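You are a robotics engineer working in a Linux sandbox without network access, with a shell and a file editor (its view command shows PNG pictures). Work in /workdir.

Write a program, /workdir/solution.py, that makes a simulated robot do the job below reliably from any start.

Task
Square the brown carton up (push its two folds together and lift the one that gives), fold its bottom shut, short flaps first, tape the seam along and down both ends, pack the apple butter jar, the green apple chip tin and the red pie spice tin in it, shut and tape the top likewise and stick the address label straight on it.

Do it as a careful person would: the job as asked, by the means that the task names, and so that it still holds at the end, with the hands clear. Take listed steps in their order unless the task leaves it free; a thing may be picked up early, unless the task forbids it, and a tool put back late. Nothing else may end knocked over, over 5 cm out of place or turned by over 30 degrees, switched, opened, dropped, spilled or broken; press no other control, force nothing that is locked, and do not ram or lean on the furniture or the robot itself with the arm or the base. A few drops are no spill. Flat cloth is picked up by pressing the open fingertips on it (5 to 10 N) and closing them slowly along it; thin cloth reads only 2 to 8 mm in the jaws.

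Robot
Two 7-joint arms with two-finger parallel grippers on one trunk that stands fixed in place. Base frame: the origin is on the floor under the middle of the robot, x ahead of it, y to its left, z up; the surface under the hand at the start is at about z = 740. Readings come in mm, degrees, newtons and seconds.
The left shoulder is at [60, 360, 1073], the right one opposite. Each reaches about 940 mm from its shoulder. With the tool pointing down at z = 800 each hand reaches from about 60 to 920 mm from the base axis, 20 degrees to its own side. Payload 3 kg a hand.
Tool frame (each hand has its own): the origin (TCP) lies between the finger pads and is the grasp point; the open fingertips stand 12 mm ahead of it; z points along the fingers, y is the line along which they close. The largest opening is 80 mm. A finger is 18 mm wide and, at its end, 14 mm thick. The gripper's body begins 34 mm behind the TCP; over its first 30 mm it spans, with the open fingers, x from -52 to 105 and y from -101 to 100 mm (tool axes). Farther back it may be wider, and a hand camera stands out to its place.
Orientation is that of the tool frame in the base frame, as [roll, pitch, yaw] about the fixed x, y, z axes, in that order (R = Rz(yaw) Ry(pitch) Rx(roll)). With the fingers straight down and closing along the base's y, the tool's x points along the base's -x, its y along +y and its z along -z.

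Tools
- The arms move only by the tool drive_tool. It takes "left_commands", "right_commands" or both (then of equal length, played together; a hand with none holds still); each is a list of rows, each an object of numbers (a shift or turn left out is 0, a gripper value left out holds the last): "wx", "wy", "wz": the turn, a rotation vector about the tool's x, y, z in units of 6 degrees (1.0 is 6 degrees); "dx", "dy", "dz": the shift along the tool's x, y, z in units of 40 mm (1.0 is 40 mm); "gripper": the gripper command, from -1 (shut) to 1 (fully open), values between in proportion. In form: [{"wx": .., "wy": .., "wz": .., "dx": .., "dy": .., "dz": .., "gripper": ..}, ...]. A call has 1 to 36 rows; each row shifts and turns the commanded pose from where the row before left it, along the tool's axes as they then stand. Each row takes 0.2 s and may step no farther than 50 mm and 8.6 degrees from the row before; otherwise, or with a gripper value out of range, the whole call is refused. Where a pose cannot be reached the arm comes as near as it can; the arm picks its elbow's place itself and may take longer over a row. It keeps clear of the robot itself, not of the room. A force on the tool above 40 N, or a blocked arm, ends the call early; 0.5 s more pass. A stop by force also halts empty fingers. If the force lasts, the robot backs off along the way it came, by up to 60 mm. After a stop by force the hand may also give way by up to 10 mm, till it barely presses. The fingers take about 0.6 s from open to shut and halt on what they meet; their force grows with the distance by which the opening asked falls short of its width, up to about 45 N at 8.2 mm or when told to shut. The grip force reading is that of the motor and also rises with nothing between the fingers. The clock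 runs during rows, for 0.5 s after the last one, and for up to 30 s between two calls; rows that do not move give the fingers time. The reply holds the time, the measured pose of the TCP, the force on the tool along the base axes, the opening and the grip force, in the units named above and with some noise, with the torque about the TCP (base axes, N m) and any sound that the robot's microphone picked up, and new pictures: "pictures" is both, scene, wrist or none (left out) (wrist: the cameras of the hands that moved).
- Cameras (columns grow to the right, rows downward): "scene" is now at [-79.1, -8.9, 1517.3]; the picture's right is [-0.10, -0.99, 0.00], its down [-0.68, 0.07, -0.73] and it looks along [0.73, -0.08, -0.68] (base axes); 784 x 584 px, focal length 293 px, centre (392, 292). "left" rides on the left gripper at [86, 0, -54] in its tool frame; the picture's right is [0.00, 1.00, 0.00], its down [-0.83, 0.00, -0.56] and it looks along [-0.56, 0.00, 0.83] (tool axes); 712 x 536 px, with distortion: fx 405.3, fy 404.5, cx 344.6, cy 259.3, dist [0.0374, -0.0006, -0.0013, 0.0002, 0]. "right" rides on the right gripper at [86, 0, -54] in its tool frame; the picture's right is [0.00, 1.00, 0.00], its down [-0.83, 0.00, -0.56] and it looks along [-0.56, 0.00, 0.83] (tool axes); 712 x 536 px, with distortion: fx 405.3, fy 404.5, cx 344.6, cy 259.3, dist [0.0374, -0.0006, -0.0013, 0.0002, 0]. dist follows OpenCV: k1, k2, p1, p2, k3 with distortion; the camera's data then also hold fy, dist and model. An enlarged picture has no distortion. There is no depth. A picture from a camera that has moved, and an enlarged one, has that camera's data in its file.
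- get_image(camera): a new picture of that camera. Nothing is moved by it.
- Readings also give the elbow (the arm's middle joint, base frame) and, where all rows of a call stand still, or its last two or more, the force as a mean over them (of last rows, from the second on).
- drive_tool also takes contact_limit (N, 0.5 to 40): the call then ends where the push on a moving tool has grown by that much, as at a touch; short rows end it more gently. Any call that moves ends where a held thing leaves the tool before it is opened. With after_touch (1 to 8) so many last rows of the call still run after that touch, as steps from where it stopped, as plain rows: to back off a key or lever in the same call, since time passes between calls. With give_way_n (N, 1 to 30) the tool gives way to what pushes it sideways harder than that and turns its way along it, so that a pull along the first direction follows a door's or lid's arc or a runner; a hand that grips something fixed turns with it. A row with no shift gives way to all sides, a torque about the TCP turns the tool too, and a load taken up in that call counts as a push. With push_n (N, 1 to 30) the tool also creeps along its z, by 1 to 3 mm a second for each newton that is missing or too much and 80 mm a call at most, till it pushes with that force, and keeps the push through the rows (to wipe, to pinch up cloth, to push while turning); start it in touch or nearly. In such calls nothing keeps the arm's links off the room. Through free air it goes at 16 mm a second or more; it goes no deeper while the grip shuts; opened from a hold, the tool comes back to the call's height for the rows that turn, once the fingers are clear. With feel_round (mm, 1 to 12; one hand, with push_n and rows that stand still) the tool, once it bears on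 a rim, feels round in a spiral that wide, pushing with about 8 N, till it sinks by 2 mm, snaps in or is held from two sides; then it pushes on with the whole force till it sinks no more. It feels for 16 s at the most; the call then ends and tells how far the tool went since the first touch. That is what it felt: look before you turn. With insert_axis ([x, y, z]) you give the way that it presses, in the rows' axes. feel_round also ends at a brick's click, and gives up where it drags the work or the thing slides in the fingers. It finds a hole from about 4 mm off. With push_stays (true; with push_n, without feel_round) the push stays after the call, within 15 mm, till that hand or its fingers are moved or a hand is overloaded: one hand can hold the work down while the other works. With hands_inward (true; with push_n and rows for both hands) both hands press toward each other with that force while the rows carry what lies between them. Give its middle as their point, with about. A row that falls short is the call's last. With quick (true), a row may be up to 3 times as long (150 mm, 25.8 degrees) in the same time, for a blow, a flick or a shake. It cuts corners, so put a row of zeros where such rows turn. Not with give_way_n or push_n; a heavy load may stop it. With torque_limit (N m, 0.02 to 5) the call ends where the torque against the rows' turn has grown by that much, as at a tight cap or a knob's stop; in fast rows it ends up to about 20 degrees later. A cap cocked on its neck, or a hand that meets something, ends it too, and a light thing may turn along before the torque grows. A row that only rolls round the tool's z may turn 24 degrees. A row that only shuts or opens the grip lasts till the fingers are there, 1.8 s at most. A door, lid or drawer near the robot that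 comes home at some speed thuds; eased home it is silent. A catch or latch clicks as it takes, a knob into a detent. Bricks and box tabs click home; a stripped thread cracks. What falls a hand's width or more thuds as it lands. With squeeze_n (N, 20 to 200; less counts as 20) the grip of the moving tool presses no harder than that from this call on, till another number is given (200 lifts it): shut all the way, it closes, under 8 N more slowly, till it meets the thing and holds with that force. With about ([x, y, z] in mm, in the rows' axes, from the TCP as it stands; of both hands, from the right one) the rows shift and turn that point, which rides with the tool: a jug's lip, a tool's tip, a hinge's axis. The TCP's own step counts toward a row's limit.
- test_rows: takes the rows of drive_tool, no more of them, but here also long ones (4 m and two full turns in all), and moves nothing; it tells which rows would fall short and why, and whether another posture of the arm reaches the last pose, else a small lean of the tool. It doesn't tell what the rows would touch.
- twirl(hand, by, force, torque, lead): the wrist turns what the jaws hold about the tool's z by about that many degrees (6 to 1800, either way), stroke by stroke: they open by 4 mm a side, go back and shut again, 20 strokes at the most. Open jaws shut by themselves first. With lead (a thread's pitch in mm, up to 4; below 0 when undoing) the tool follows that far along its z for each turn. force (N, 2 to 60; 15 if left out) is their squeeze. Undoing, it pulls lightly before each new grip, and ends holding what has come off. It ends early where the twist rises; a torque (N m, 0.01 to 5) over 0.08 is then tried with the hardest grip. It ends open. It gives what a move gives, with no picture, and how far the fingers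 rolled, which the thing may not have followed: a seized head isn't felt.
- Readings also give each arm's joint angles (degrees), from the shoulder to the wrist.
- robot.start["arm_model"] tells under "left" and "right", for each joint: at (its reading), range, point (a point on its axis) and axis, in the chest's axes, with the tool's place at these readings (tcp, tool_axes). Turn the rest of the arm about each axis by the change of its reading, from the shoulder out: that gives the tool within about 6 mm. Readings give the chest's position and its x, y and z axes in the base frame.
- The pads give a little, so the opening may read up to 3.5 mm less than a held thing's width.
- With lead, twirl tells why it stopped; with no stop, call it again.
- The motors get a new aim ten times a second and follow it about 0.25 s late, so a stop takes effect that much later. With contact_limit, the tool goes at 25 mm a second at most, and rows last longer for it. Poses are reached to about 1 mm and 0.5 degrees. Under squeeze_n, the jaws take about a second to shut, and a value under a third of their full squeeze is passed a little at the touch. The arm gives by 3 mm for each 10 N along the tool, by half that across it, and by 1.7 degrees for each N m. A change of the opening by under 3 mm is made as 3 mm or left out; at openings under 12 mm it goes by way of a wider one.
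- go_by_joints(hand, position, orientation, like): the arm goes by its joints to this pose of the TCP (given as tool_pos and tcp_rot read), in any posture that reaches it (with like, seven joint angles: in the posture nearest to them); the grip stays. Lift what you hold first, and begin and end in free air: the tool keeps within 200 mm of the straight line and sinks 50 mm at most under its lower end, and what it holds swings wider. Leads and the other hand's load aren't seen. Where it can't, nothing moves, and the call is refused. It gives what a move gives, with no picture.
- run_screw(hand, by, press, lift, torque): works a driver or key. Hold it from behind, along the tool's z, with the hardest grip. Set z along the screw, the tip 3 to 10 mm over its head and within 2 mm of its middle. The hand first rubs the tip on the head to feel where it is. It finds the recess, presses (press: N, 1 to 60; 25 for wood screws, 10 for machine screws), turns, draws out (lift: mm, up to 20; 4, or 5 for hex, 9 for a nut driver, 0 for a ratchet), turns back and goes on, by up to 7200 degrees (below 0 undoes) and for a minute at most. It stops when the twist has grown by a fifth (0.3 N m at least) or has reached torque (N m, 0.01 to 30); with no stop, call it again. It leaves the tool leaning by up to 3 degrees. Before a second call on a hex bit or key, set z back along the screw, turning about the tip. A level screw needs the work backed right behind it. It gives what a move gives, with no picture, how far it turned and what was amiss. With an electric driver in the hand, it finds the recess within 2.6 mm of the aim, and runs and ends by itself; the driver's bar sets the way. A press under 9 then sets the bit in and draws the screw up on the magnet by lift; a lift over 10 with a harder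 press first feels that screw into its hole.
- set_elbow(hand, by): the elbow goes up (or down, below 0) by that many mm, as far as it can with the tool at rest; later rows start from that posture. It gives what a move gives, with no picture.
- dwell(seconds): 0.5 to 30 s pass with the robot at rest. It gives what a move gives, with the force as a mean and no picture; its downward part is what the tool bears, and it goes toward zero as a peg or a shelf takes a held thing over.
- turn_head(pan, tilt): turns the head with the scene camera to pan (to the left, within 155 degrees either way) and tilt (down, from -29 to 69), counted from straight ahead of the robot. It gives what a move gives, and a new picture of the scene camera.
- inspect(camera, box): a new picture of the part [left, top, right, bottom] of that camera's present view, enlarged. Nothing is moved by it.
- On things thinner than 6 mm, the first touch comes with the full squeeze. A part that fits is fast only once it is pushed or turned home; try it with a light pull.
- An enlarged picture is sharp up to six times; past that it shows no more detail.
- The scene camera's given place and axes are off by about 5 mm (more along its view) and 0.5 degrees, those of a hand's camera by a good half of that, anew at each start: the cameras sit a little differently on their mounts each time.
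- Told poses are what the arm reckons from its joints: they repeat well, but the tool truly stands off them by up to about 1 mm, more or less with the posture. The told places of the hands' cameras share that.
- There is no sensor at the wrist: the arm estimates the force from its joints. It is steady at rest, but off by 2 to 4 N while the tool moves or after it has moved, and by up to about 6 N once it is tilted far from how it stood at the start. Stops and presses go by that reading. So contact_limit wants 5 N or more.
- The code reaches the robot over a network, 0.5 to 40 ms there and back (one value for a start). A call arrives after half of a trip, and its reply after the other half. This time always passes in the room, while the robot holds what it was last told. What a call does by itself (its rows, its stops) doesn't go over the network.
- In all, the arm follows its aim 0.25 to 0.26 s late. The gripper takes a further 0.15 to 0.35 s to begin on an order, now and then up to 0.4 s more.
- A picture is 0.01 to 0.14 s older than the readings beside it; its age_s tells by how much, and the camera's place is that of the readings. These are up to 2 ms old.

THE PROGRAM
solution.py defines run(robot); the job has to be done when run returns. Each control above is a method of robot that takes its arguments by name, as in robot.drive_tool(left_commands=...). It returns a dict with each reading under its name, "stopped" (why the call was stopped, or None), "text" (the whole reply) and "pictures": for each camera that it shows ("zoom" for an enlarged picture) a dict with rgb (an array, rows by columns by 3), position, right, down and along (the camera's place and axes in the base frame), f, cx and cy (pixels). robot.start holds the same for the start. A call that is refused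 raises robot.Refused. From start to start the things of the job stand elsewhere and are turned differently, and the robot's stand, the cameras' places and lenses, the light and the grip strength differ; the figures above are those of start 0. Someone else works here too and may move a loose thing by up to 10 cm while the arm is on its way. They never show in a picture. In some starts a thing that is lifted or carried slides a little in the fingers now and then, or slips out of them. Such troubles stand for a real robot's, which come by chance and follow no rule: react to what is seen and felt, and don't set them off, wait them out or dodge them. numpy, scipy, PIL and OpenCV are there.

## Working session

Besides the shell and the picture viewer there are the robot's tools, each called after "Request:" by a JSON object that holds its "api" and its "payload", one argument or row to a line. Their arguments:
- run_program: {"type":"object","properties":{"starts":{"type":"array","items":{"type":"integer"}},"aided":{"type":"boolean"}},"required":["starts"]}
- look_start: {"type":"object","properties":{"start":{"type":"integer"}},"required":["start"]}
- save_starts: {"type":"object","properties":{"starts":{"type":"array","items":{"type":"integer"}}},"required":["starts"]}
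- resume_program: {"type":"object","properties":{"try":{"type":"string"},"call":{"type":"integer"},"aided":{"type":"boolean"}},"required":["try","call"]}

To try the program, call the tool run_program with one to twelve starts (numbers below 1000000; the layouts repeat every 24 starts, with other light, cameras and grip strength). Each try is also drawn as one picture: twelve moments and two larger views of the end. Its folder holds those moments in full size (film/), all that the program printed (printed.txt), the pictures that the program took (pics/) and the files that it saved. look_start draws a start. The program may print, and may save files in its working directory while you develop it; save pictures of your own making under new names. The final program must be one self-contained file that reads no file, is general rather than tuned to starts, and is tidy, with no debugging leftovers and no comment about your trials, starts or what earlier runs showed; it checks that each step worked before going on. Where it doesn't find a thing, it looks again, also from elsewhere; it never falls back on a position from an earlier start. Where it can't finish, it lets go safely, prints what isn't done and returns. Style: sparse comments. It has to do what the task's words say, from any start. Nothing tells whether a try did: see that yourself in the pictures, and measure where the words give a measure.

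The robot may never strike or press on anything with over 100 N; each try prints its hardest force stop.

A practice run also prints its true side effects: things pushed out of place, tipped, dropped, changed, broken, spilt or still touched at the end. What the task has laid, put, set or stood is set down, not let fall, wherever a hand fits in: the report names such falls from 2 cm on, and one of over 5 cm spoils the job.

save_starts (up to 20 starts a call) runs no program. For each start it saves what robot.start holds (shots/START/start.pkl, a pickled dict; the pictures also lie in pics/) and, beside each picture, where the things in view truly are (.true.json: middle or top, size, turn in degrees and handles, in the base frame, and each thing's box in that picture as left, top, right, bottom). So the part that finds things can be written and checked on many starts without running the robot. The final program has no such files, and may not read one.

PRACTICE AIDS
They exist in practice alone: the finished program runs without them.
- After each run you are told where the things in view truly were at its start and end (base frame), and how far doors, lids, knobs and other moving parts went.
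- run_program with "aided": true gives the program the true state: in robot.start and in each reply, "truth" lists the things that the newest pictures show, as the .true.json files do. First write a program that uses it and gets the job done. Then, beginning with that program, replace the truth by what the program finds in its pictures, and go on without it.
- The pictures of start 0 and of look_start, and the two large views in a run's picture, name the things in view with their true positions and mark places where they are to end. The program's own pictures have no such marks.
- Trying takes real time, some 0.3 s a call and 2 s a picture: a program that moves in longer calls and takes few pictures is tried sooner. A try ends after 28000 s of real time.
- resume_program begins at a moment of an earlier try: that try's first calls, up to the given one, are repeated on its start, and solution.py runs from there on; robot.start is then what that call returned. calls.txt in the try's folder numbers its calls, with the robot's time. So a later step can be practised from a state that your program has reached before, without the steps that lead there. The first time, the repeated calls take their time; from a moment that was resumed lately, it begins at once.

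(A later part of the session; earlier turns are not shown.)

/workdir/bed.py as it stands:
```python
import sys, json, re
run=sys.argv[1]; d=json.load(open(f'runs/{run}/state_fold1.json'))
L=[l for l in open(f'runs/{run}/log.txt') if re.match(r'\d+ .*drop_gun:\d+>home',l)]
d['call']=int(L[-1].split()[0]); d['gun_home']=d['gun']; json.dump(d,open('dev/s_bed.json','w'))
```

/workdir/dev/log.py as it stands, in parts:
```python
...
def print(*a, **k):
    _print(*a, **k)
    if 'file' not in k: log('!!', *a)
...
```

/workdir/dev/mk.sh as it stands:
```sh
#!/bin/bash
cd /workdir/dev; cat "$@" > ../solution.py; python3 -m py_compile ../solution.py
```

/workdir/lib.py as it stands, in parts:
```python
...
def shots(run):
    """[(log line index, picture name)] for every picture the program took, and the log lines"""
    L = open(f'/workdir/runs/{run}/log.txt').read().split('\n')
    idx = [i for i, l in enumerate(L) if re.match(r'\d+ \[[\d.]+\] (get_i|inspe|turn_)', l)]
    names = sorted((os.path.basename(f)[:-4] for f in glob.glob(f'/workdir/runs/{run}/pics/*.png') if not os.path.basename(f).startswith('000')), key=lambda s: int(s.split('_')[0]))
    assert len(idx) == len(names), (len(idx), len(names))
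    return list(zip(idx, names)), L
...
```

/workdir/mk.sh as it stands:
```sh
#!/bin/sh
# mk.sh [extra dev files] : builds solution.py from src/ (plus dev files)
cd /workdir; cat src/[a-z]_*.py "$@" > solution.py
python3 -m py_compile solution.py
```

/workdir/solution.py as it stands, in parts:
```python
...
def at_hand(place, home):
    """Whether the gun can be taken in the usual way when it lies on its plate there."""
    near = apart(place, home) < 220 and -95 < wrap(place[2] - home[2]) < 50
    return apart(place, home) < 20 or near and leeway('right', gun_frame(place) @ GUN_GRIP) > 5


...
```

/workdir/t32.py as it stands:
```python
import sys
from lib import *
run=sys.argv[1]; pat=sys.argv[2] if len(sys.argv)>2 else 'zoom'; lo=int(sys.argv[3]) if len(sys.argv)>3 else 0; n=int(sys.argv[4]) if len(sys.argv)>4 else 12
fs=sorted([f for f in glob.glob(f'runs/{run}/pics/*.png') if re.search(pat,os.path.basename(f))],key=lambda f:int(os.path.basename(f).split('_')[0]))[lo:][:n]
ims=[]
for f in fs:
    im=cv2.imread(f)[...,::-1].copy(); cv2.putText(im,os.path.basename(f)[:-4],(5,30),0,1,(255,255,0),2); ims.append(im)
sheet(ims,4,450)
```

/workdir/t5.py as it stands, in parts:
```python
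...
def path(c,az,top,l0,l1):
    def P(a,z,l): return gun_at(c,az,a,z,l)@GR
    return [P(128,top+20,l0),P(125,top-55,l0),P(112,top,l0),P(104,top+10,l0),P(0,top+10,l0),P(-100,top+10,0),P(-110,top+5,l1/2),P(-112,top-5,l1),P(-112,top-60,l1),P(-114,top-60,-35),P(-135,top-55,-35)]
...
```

```bash
cd /workdir && grep -E "fetch_gun|plan_f|sight_f" runs/107_start135/log.txt | grep -v inspe | cut -c1-210; python3 - <<'E'
from lib import *
idx,L=shots('107_start135') if False else (None,None)
fs=sorted(glob.glob('runs/107_start135/pics/*_zoom.png'),key=lambda f:int(os.path.basename(f).split('_')[0])); print([os.path.basename(f)[:3] for f in fs])
E
python3 t32.py 107_start135 zoom 4 8
```

```text
181 [392.6] drive sight_fallen_gun:1716>look_over:782 |r p679.5,-276.2,1084.7 F-1.9,-1.2,-0.2 o80.0 g0 q27,14,-21,100,5,68,-11 
182 [392.6] get_i sight_fallen_gun:1716>look_over:783 back B=43.2 front B=37.2 left B=85.9 left wall=89.8 right B=86.1 right wall=89.8 [616.0, -60.0, 861.0] -1.0 90
183 [395.2] drive sight_fallen_gun:1716>look_over:782 |r p760.3,-357.0,1085.2 F-0.4,-0.3,0.0 o80.0 g0 q13,29,-17,77,8,75,-79 
184 [395.2] get_i sight_fallen_gun:1716>look_over:783 back B=43.2 front B=37.2 right B=86.1 right wall=89.8 [616.0, -60.0, 861.0] -1.0 90
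185 [398.0] drive sight_fallen_gun:1717>home:728 |r p449.5,-450.5,1049.7 F-1.1,1.0,0.4 o80.0 g0 q10,-26,-22,147,-12,58,-4 
      sight_fallen_gun [ 773.5 -207.   160.8   20.     2.1]
      plan_fetching (53, array([ 701.6, -178.6,  887.8]), array([ -0.1,  -0.3, -10. ]), np.float64(1150.0), array([ 768. , -620.1,  868.4]))
186 [409.1] drive gun_at_hand:1703>fetch_gun:2256 |r p702.9,-176.0,948.7 F-0.7,0.3,0.1 o80.0 g0 q28,29,-13,97,6,56,-149 
187 [412.3] drive gun_at_hand:1703>fetch_gun:2257 |r p701.6,-177.9,888.8 F-0.7,-1.0,-0.3 o80.0 g0 q28,34,-14,99,8,50,-150 
188 [414.1] drive gun_at_hand:1703>fetch_gun:2258 |r p701.6,-177.7,888.8 F-0.5,-0.4,-0.1 o56.0 g40 q28,34,-14,99,8,50,-150 
190 [417.5] drive gun_at_hand:1703>fetch_gun:2260 |r p701.9,-178.2,1149.9 F-0.3,-1.1,-4.2 o55.9 g39 q26,21,-12,79,5,80,-148 
192 [425.3] drive gun_at_hand:1703>fetch_gun:2261 |r p519.8,-443.2,1149.3 F-0.9,0.3,-3.8 o55.9 g39 q17,3,-31,101,8,105,12 
194 [430.6] drive gun_at_hand:1703>fetch_gun:2262 |r p649.8,-510.8,1027.5 F0.1,0.2,-4.2 o55.9 g38 q5,33,-29,80,18,98,3 
196 [433.6] drive gun_at_hand:1703>fetch_gun:2263 |r p743.3,-559.7,969.8 F-0.1,-0.3,-1.5 o55.9 g39 q-3,51,-26,57,22,92,2 
198 [438.2] drive gun_at_hand:1703>fetch_gun:2264 |r p769.1,-620.6,866.8 F-0.4,1.4,-4.2 o55.9 g39 q-27,66,-7,47,46,86,-31 
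200 [439.6] drive gun_at_hand:1703>fetch_gun:2265 |r p767.8,-620.4,868.0 F0.9,0.2,-0.6 o80.0 g1 q-27,66,-7,48,46,86,-31 
201 [441.8] drive gun_at_hand:1703>fetch_gun:2266 |r p760.7,-659.1,914.1 F1.0,0.8,-0.4 o80.0 g0 q-32,74,-4,27,42,97,-25 
['204', '205', '213', '214', '224', '226', '228', '230', '233', '235', '238', '241', '245', '250', '264']
```

View /workdir/v/a.png

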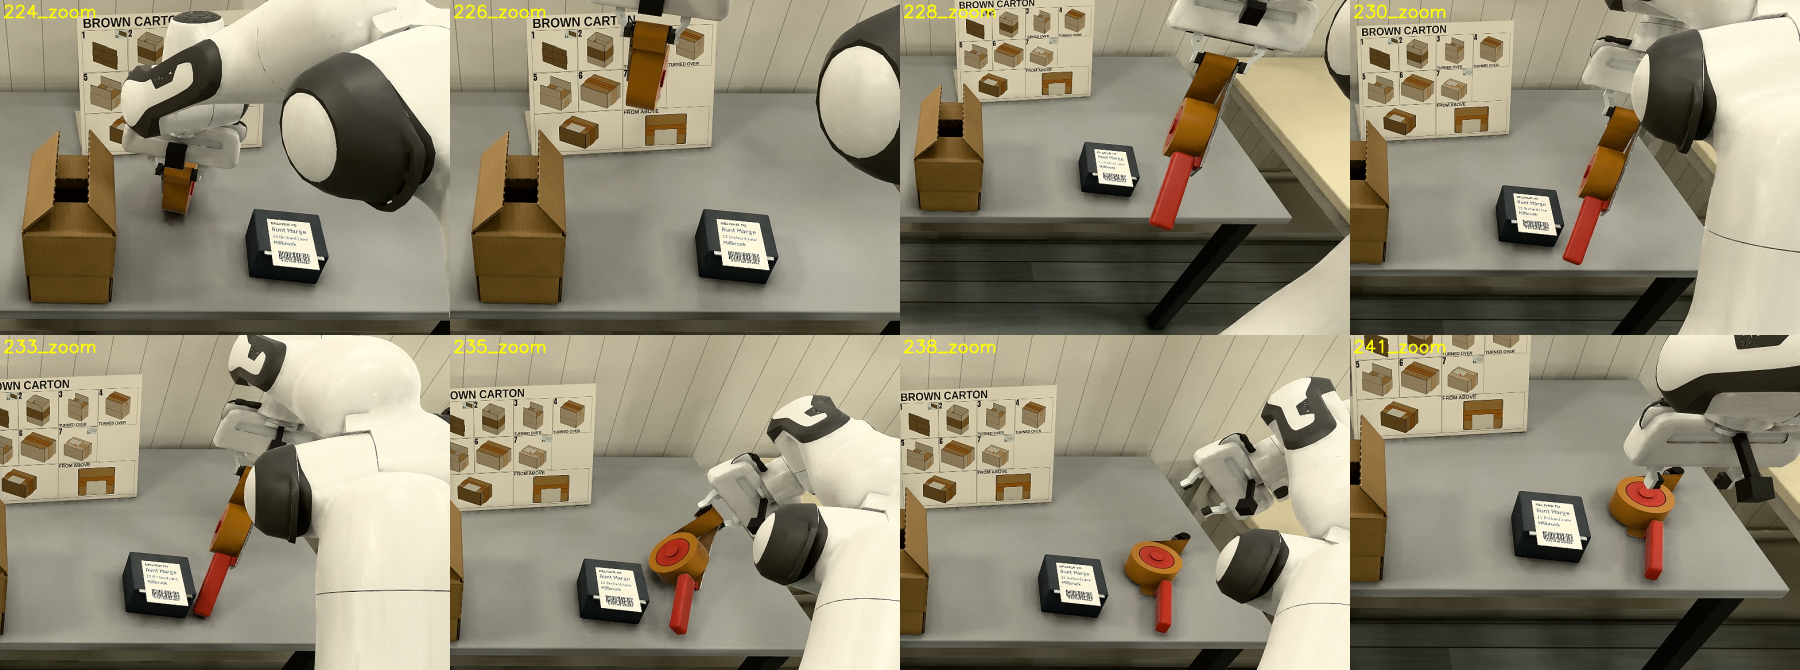

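```bash
cd /workdir && sed -n 28,126p src/h_close.py; grep -n -B7 -A8 "^107 " runs/106_start135/log.txt | cut -c1-250
```

```text
    def match(angle):
        slab = standing_carton(job.box, OPEN + angle, corner, job.bottom_up)[3 * flap + 1]
        return sum(max(sharpness(slope, *view.project(slab[list(ends)])) for ends in faces)
                   for view, slope in zip(views, slopes) for faces in edges)

    return max(range(-40 if flap in (LEFT, RIGHT) else -10, 91, 2), key=match)


def touching(R, point, normal):
    """The pose with axes R whose fingertips touch, at point, a face with that outward normal."""
    return pose(point - R @ V(9 * np.clip(-5 * R[:, 0] @ normal, -1, 1), 0, TIP), R)


def preload(angle):
    return np.interp(angle, (0, 30), (3, 1))


def fold_short(hand, job, start):
    """Shut fingertips follow a short flap's edge past level: the left hand the near one, the right the far one."""
    arms, sign = job.arms, 1 if hand == 'left' else -1
    inward, side = sign * heading(job.box[2]), sign * heading(job.box[2] + 90)
    hinge = job.on_box(-sign * HALF_LENGTH, sign * 27, job.rim() - 4)
    most = 108 if job.bottom_up else 104

    def edge(angle, dz):
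        lean = 0 if hand == 'left' else np.interp(angle, (20, 65), (20, 0))
        R = aim(-cos(lean) * Z - sin(lean) * side, side)
        tip = hinge + (70 * sin(angle) - 4) * inward + (70 * cos(angle) + 1.75 * sin(angle) + dz) * Z + 9 * side
        return pose(tip - R @ V(9, 0, TIP), R)

    start = start if start > 8 else 0
    arms.go(hand, [edge(start, 70), edge(start, 14)], jaws=0, step=30)
    arms.go(hand, edge(start, -preload(start)), step=7, wait=1)
    arms.go(hand, [edge(a, -preload(a)) for a in np.linspace(start + 5, start + 30, 6)], step=6)
    arms.go(hand, [edge(a, -1) for a in np.linspace(start + 40, most, 8)], step=10, wait=3)
    arms.go(hand, [edge(a, 2) for a in np.linspace(most, 50, 5)] + [edge(50, 15)], step=14)
    arms.go(hand, [edge(50, 110), HOME[hand]])


def long_edge(job, hand, angle, dz):
    """Shut fingertips on the edge of the long flap on that hand's side."""
    inward = heading(job.box[2] + (-90 if hand == 'left' else 90))
    tilt = np.interp(angle, (0, 55), (10 if hand == 'left' else 28, 42))
    R = aim(sin(tilt) * inward - cos(tilt) * Z, -inward)
    along, outer = sin(angle) * inward + cos(angle) * Z, sin(angle) * Z - cos(angle) * inward
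    edge = level(job.box, job.rim()) - HALF_WIDTH * inward + 70 * along + (1.75 + 9 * max(0, sin(angle + tilt - 90))) * outer
    return pose(edge + dz * Z - TIP * R[:, 2], R)


def long_arc(job, hand, first, last, steps):
    return [long_edge(job, hand, a, -preload(a)) for a in np.linspace(first, last, steps)]


def leave_long(job, hand):
    arms = job.arms
    arms.go(hand, [long_edge(job, hand, a, 3) for a in np.linspace(90, 35, 5)] + [long_edge(job, hand, 35, 40)], step=14)
    arms.go(hand, [long_edge(job, hand, 20, 100), HOME[hand]])


def fold_right_long(job, start):
    """The left hand keeps both short flaps down until the long one is over them."""
    arms, left, start = job.arms, heading(job.box[2] + 90), start - 3.5

    def hold(dz):
        return pose(job.on_box(0, 38, job.rim() - 4 + TIP + dz), down(job.box[2] + 90))

    over = long_edge(job, 'right', start, 20)
    arms.move([hold(150), hold(55)], [shifted(over, 70 * Z - 60 * left), over], jaws={'left': 80, 'right': 0}, step=30)
    arms.go('left', hold(1), step=8, wait=1)
    arms.go('right', long_arc(job, 'right', start, start, 1), step=7, wait=2)
    arms.go('right', long_arc(job, 'right', start + 5, 40, 9), step=7)
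    arms.go('left', [hold(30), shifted(hold(90), 4 * left), shifted(hold(170), 60 * left), HOME['left']], step=30)
    arms.go('right', long_arc(job, 'right', 48, 91, 6), step=9, wait=3)
    leave_long(job, 'right')


def fold_left_long(job, start):
    arms, start = job.arms, start - 1
    arms.go('left', [long_edge(job, 'left', start, 80), long_edge(job, 'left', start, 14)], jaws=0, step=30)
    arms.go('left', long_arc(job, 'left', start, start, 1), step=7, wait=1)
    arms.go('left', long_arc(job, 'left', start + 5, 30, 7) + long_arc(job, 'left', 40, 91, 6), step=9, wait=3)
    leave_long(job, 'left')


def fold_flaps(job):
    """The short flaps first. Each one springs back to about its rest angle until tape holds it."""
    order = ((NEAR, partial(fold_short, 'left'), 57), (FAR, partial(fold_short, 'right'), 57),
             (RIGHT, fold_right_long, 41), (LEFT, fold_left_long, 41))
    locate_standing(job, job.flaps, close=True)
    for k, (flap, fold, rest) in enumerate(order):
        if any(job.flaps[later] > angle - 16 for later, _, angle in order[k:]):
            continue
        before = job.flaps.copy()
        fold(job, before[flap])
        job.flaps[flap] = rest
        locate_standing(job, job.flaps, before, close=True)
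        if job.flaps[flap] <= rest - 16:
            raise Trouble('a flap has not stayed folded')
152-102 [220.1] drive locate_box:888>look_over:782 |l p522.7,11.2,1150.3 F0.6,1.3,0.5 o80.0 g0 q36,3,2,103,-0,74,38 
153-103 [220.1] get_i locate_box:888>look_over:783 front T=1.3 left wall=86.9 right wall=86.9 [603.0, -59.0, 861.0] 1.0 90
154-104 [223.4] drive locate_box:890>home:728 |l p450.4,450.1,1050.5 F1.4,0.9,-0.2 o80.0 g0 q16,-28,-27,147,-14,59,-1 
155-      box standing [607.   13.5   0.8] [ 1.5 -0.3  0.1  0.6 87.1]
156-      locate_standing [2. 0. 0. 0.]
157-105 [227.3] drive fold_flaps:1418>fold_short:1356 |l p500.1,37.7,1004.9 F0.3,-0.5,-1.1 o0.0 g30 q46,4,-10,124,1,52,-54 
158-106 [228.7] drive fold_flaps:1418>fold_short:1357 |l p500.6,37.5,991.3 F-0.1,-0.1,6.9 o0.0 g31 q46,5,-10,125,1,50,-54 
159:107 [230.0] drive fold_flaps:1418>fold_short:1358 |l p508.1,37.6,991.1 F-0.7,-0.4,0.8 o9.9 g0 q46,6,-10,124,1,50,-55 STOP stopped in row 5 (left hand): the force on the tool passed its limit at 40 N (the readings are from after the stop); the com
160-!! Trying again: stopped in row 5 (left hand): the force on the tool passed its limit at 40 N (the readings are from after the stop); the commanded pose is now the measured one
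161-108 [231.8] drive run_stages:2212>let_go:744 |l p507.8,37.5,1049.9 F-0.6,-0.3,-1.3 o0.0 g0 q45,2,-10,120,0,59,-54 
162-109 [234.9] drive let_go:747>home:728 |l p449.9,449.9,1049.3 F0.1,0.3,-1.1 o0.0 g0 q12,-26,-24,147,-12,58,-3 
163-110 [234.9] inspe _logged_box:2193>locate_box:880  [611.0, -59.0, 861.0] 1.0 90
164-      margin locate_standing>locate_box card 0.96 0.7
165-111 [238.3] drive locate_box:888>look_over:782 |l p527.7,10.6,1148.2 F-0.4,-0.2,-0.5 o80.0 g0 q32,4,4,102,-1,74,38 
166-112 [238.3] get_i locate_box:888>look_over:783 front T=1.4 left B=1.3 left wall=86.8 right wall=86.8 [611.0, -59.0, 861.0] 1.0 90
167-113 [241.6] drive locate_box:890>home:728 |l p449.4,450.3,1050.4 F0.6,-0.7,-1.9 o80.0 g0 q12,-27,-24,147,-12,58,-3 
```

```bash
cd /workdir && for r in 077 079 082 084 087 096 097 098 099 103; do grep -H "Trying again\|Stopped\|FAILED" runs/${r}_*/printed.txt; done | sed 's/.*printed.txt://; s/row [0-9]*/row N/; s/; the commanded.*//' | cut -c1-130 | sort | uniq -c | sort -rn; grep -l "tape does not run" runs/{077,079,082,084,087,096,097,098,099,103}_*/printed.txt; cat src/j_pack.py | sed -n 1,182p | head -190
```

```text
     17 Trying again: stopped in row N (right hand): the held thing left the tool
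     16 Trying again: the apple butter jar is not where it was
     16 Trying again: stopped in row N (left hand): the held thing left the tool
      8 Trying again: the green apple chip tin is not where it was
      6 Trying again: the red pie spice tin is not where it was
      5 Trying again: the tape gun is not to be seen
      4 Trying again: the apple butter jar is not to be seen
      4 Trying again: it is not clear how the tape gun lies
      3 Trying again: the green apple chip tin is not to be seen
      2 Trying again: the tape does not run along the seam and down both ends
      2 Trying again: the fold does not give
      2 Trying again: stopped in row N (left hand): the force on the tool passed its limit at 40 N (the readings are from after the stop)
      2 Trying again: neither hand gets at the address label
      2 Trying again: a pose was out of reach
      1 Trying again: the robot refused a move (it found no way there; nothing moved)
      1 Trying again: the carton is not seen standing
      1 Trying again: the carton has not turned over
      1 Trying again: the cameras do not agree on where the carton lies
      1 Trying again: stopped in row N (left hand): the force on the tool passed its limit at 42 N (the readings are from after the stop)
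      1 Trying again: a finger struck the flat carton
      1 Stopped: the green apple chip tin is not to be seen. Not done: packing the green apple chip tin, packing the red pie spice tin, ra
      1 Stopped: the cameras do not agree on where the carton lies. Not done: finding the things, making room, squaring the carton up, sta
      1 Stopped: the apple butter jar is not where it was. Not done: making room, squaring the carton up, standing it bottom up, folding t
      1 Stopped: the apple butter jar is not to be seen. Not done: making room, squaring the carton up, standing it bottom up, folding the
      1 Stopped: neither hand gets at the address label. Not done: sticking the label on, pressing the label down, putting the tape gun ba
      1 Stopped: it is not clear how the tape gun lies. Not done: taping the bottom, turning the carton over, spreading the top flaps, pac
      1 Stopped: it is not clear how the tape gun lies. Not done: putting the tape gun back.
      1 Stopped: a pose was out of reach. Not done: putting the tape gun back.
      1 FAILED tip at call 250: Trouble('the carton is not seen standing')
      1 FAILED tape1 at call 231: Trouble('the tape gun is not to be seen')
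      1 FAILED spread at call 244: Trouble('stopped in row N (left hand): the force on the tool passed its limit at 41 N (the readings are
runs/097_start172/printed.txt
runs/103_start199/printed.txt


# ---------------------------------------------------------------- turning over and packing

def stands_on_end(job):
    """From the head, the carton looks much the same either way up, so a hand looks from the side too."""
    shapes = (lambda p: carton_on_end(p[:3], p[3:]), lambda p: standing_carton(p[:3], p[3:], 90, False))
    options = dict(reaches=(30, 20, 10, 5, 3, 3), doubt=V(30, 30, 15, 2, 2, 2, 2), slack=3)
    job.arms.home()
    views = [job.eyes.zoom_at(job.box, 220, 260), job.eyes.look_over('left', job.box, 450, 220, job.box[2] + 90)]
    job.arms.home()
    for shifts in ((0,), (-70, 0, 70)):
        fits = [(*fit(shape, V(*job.box + shift, *OPEN), views, 'card', **options), k)
                for k, shape in enumerate(shapes) for shift in block(shifts, shifts, (0,))]
        found, share, k = max(fits, key=lambda f: f[1])
        if share > 0.6:
            job.box = found[:3]
            return k == 0
    raise Trouble('the carton is not seen standing')


def tip_on_end(job):
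    """Two level hands take the carton by its long walls and turn it a quarter, its bottom going away."""
    locate_standing(job, SHUT, close=True)
    job.tipped = True
    arms, start = job.arms, job.box.copy()
    ahead, left = heading(start[2]), heading(start[2] + 90)
    back, up = 62, 150
    reach = HALF_LENGTH + CARD / 2 + back
    end = V(job.site.work[0] + 60, max(100, job.site.work[1] + 40), TABLE)

    def hands(legs, off):
        """Each leg: the angle turned, the height of the grip and how far it has come to the end."""
        grip = level(start) - back * ahead
        return [[pose(grip + t * (end - grip) + z * Z + side * (85.5 + off) * left, rot(left, angle - 20) @ aim(-side * left, Z))
                 for angle, z, t in legs] for side in (1, -1)]

    arms.move(*hands([(0, 240, 0)], 55), jaws={'left': 34, 'right': 34})
    arms.move(*hands([(0, up, 0)], 16), step=25)
    arms.move(*hands([(0, up, 0)], -4), step=5, wait=2)
    way = [(a, up * cos(a) + reach * sin(a) + 14, a / 90) for a in range(0, 91, 10)]
    arms.move(*hands(way, -4), step=15, turn=6)
    arms.move(*hands([(90, reach - 1, 1)], -4), step=4, wait=1)
    arms.move(*hands([(90, reach - 1, 1)], 10), step=5)
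    arms.move(*hands([(90, reach + 50, 1)], 30), step=25)
    job.box = V(*(end + (LONG_HINGE + FLAP - up) * ahead)[:2], start[2])
    if not stands_on_end(job):
        raise Trouble('the carton has not turned over')


def stand_upright(job):
    arms, work, ahead = job.arms, job.site.work, heading(job.box[2])
    T = hang_by_flap(job, level(job.box, TABLE + 2 * HALF_LENGTH + CARD / 2) - SHORT_HINGE * ahead, ahead)
    hanging = pose(level(job.box, TABLE + 270), down(job.box[2] + 90))
    U = pose(level(work, TABLE + 150) + HALF_LENGTH * heading(work[2]), down(work[2] + 90))
    way = [shifted(T, 50 * Z), between(shifted(T, 90 * Z), hanging, 0.5), hanging, shifted(U, 45 * Z)]
    arms.go('left', way, step=25, turn=6)
    arms.go('left', U, step=8, wait=2)
    arms.grip('left', 30)
    arms.go('left', shifted(U, 60 * Z), step=15)
    job.box = work.copy()
    if stands_on_end(job):
        raise Trouble('the carton has not come upright')


def turn_over(job):
    """After a mishap the carton may stand either way up; the fingers then feel for its shut flaps."""
    if stands_on_end(job):
        stand_upright(job)
    elif not job.tipped or hold_flaps(job):
        tip_on_end(job)
        stand_upright(job)
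    job.bottom_up, job.flaps = False, OPEN


def spread_long_flaps(job):
    """Bends them outward, so that the hand's body can come down to the rim."""
    def at(hand, angle, off=0, up=0):
        inward = heading(job.box[2] + (-90 if hand == 'left' else 90))
        along, inner = sin(angle) * inward + cos(angle) * Z, cos(angle) * inward - sin(angle) * Z
        point = level(job.box, job.rim() + up) - HALF_WIDTH * inward + 48 * along + (1.75 + off) * inner
        return touching(aim(sin(20) * inward - cos(20) * Z, -inward), point, inner)

    arms = job.arms
    locate_standing(job, job.flaps, close=True)
    arms.move(*[[at(h, 0, -30, 120), at(h, 0, 16, 50)] for h in HANDS], jaws={'left': 60, 'right': 60})
    arms.move(*[[at(h, 0, 16)] + [at(h, a) for a in range(-10, -101, -15)] for h in HANDS], step=10, wait=2)
    arms.move(*[[at(h, -70), at(h, -45, 5), at(h, -45, 5, 100), HOME[h]] for h in HANDS], step=25)
    locate_standing(job, SPREAD, OPEN)
    if job.flaps[[LEFT, RIGHT]].max() > -30:
        raise Trouble('the long flaps have not stayed spread')


def erect_long_flaps(job):
    """Pushes them just past upright; they spring back to lean out a little, clear of the short flaps."""
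    def at(hand, angle, off=0, up=0):
        inward = heading(job.box[2] + (-90 if hand == 'left' else 90))
        along, outer = sin(angle) * inward + cos(angle) * Z, sin(angle) * Z - cos(angle) * inward
        R = aim(sin(22) * inward - cos(22) * Z, -inward)
        point = level(job.box, job.rim() + up) - (HALF_WIDTH + off) * inward + 52 * along + 1.75 * outer
        return pose(point - R @ V(-9, 0, TIP), R)

    arms = job.arms
    locate_standing(job, job.flaps)
    arms.move(*[[at(h, -50, 35, 100), at(h, -50, 35)] for h in HANDS], jaws={'left': 60, 'right': 60}, step=30)
    arms.move(*[[at(h, a) for a in np.linspace(-50, 7, 6)] for h in HANDS], step=12, wait=2)
    arms.move(*[[at(h, -38), at(h, -38, 20, 100), HOME[h]] for h in HANDS], step=25)
    locate_standing(job, SPREAD / 4, SPREAD)
    if job.flaps[[LEFT, RIGHT]].min() < -25:
        raise Trouble('the long flaps have not come up')


def goods_inside(job):
    """The goods seen in the open carton, each with its place along it."""
    inside = {}
    for side in (180, 90):
        view = job.eyes.look_over('left', job.box, 350, 100, job.box[2] + side)
        for good in GOODS:
            plan = Plan((job.box[0] - 100, job.box[0] + 100), (job.box[1] - 70, job.box[1] + 70), TABLE + good.height)
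            for blob in plan.blobs(plan.tone(view, good.colour) > 0.5, 500, 14)[:1]:
                place, share = fit(lambda p: placed(pose(6 * Z), lid(good, p)), blob.mean(0), [view], good.colour)
                inside[good] = level((place if share > 0.5 else blob.mean(0)) - job.box[:2], 0) @ heading(job.box[2])
        if job.lifted in inside:
            break
    return inside


def beside_carton(job, good, start):
    """Where to raise a good: well in from the table's edges and within reach, in case it falls and rolls."""
    best = V((job.eyes.table.front + 830) / 2, job.box[1] + 300, 0)
    for spot in sorted(best + block(range(-90, 61, 15), (-30, 0, 30), (0,)), key=partial(apart, best)):
        end = Clasp(*spot[:2], start.z, job.box[2] + 180, start.tilt)
        free = all(apart(spot, place) > 85 for other, place in job.goods.items() if other != good)
        if free and leeway('left', clasp_pose(end), clasp_pose(end, 190)) > 10:
            return end
    return start


def pack_good(good, job):
    """The jar goes to the far end, the green tin to the near one and the small red tin between them."""
    arms = job.arms
    locate_standing(job, job.flaps)
    inside = goods_inside(job) if job.lifted == good else job.packed
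    if good not in inside:
        locate_goods(job)
        start = packing_clasp(good, job.obstacles())
        if start is None:
            put_aside(job, list(job.goods))
            raise Trouble(f'there was no room for the hand at the {good.name}')
        way = carrying_way(job, good, start, beside_carton(job, good, start))
        take_good(job, good, approach(job, good, start))
        job.lifted = good
        arms.go('left', way, step=20, turn=6)
        lower_into_box(job, good, np.mean(list(inside.values())) if len(inside) == 2 else good.along)
        inside = goods_inside(job)
    if good not in inside:
        raise Trouble(f'the {good.name} is not seen in the carton')
    job.packed = inside
    del job.goods[good]


def lower_into_box(job, good, along):
    """Goes as deep as the hand's body lets it, which comes to lie on the spread flaps."""
    arms, T, width = job.arms, job.arms.aimed['left'], job.arms.opening('left')
    z = job.rim() + 2 - 37 * cos(good.tilt) + 22 * abs(sin(good.tilt))
    high = job.rim() + FLAP + good.height + 15
    arms.go('left', pose(level(T[:3, 3], high), T[:3, :3]), step=25)
    for across in (0, 12, -12):
        U = clasp_pose((*job.on_box(along, across, z), job.box[2] + 180, good.tilt))
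        arms.go('left', [pose(level(U[:3, 3], max(z + 62, arms.aimed['left'][2, 3])), U[:3, :3]), shifted(U, 62 * Z)], step=25, wait=1)
        if not holds(arms, good):
            raise Trouble(f'the {good.name} slipped out of the fingers')
        if not arms.go('left', U, step=5, wait=1, contact_limit=14) or arms.pose('left')[2, 3] < z + 12:
            break
        arms.go('left', shifted(U, 62 * Z), step=15)
    else:
        raise Trouble(f'there is no room for the {good.name} in the carton')
    push = 12 if abs(good.tilt) > 10 else 20
    arms.go('left', [], wait=5, push_n=push, push_stays=True)
    arms.go('left', [], jaws=width + 12, wait=5, push_n=push)
    arms.sync('left')
    arms.go('left', pose(level(U[:3, 3], high), U[:3, :3]), step=25)
```

```bash
cd /workdir
./mk.sh && python3 -m pyflakes solution.py 2>/dev/null; wc -l solution.py; rm -rf bak/src_108; cp -r src bak/src_108; cp solution.py bak/solution_108.py
```

```text
2148 solution.py
```

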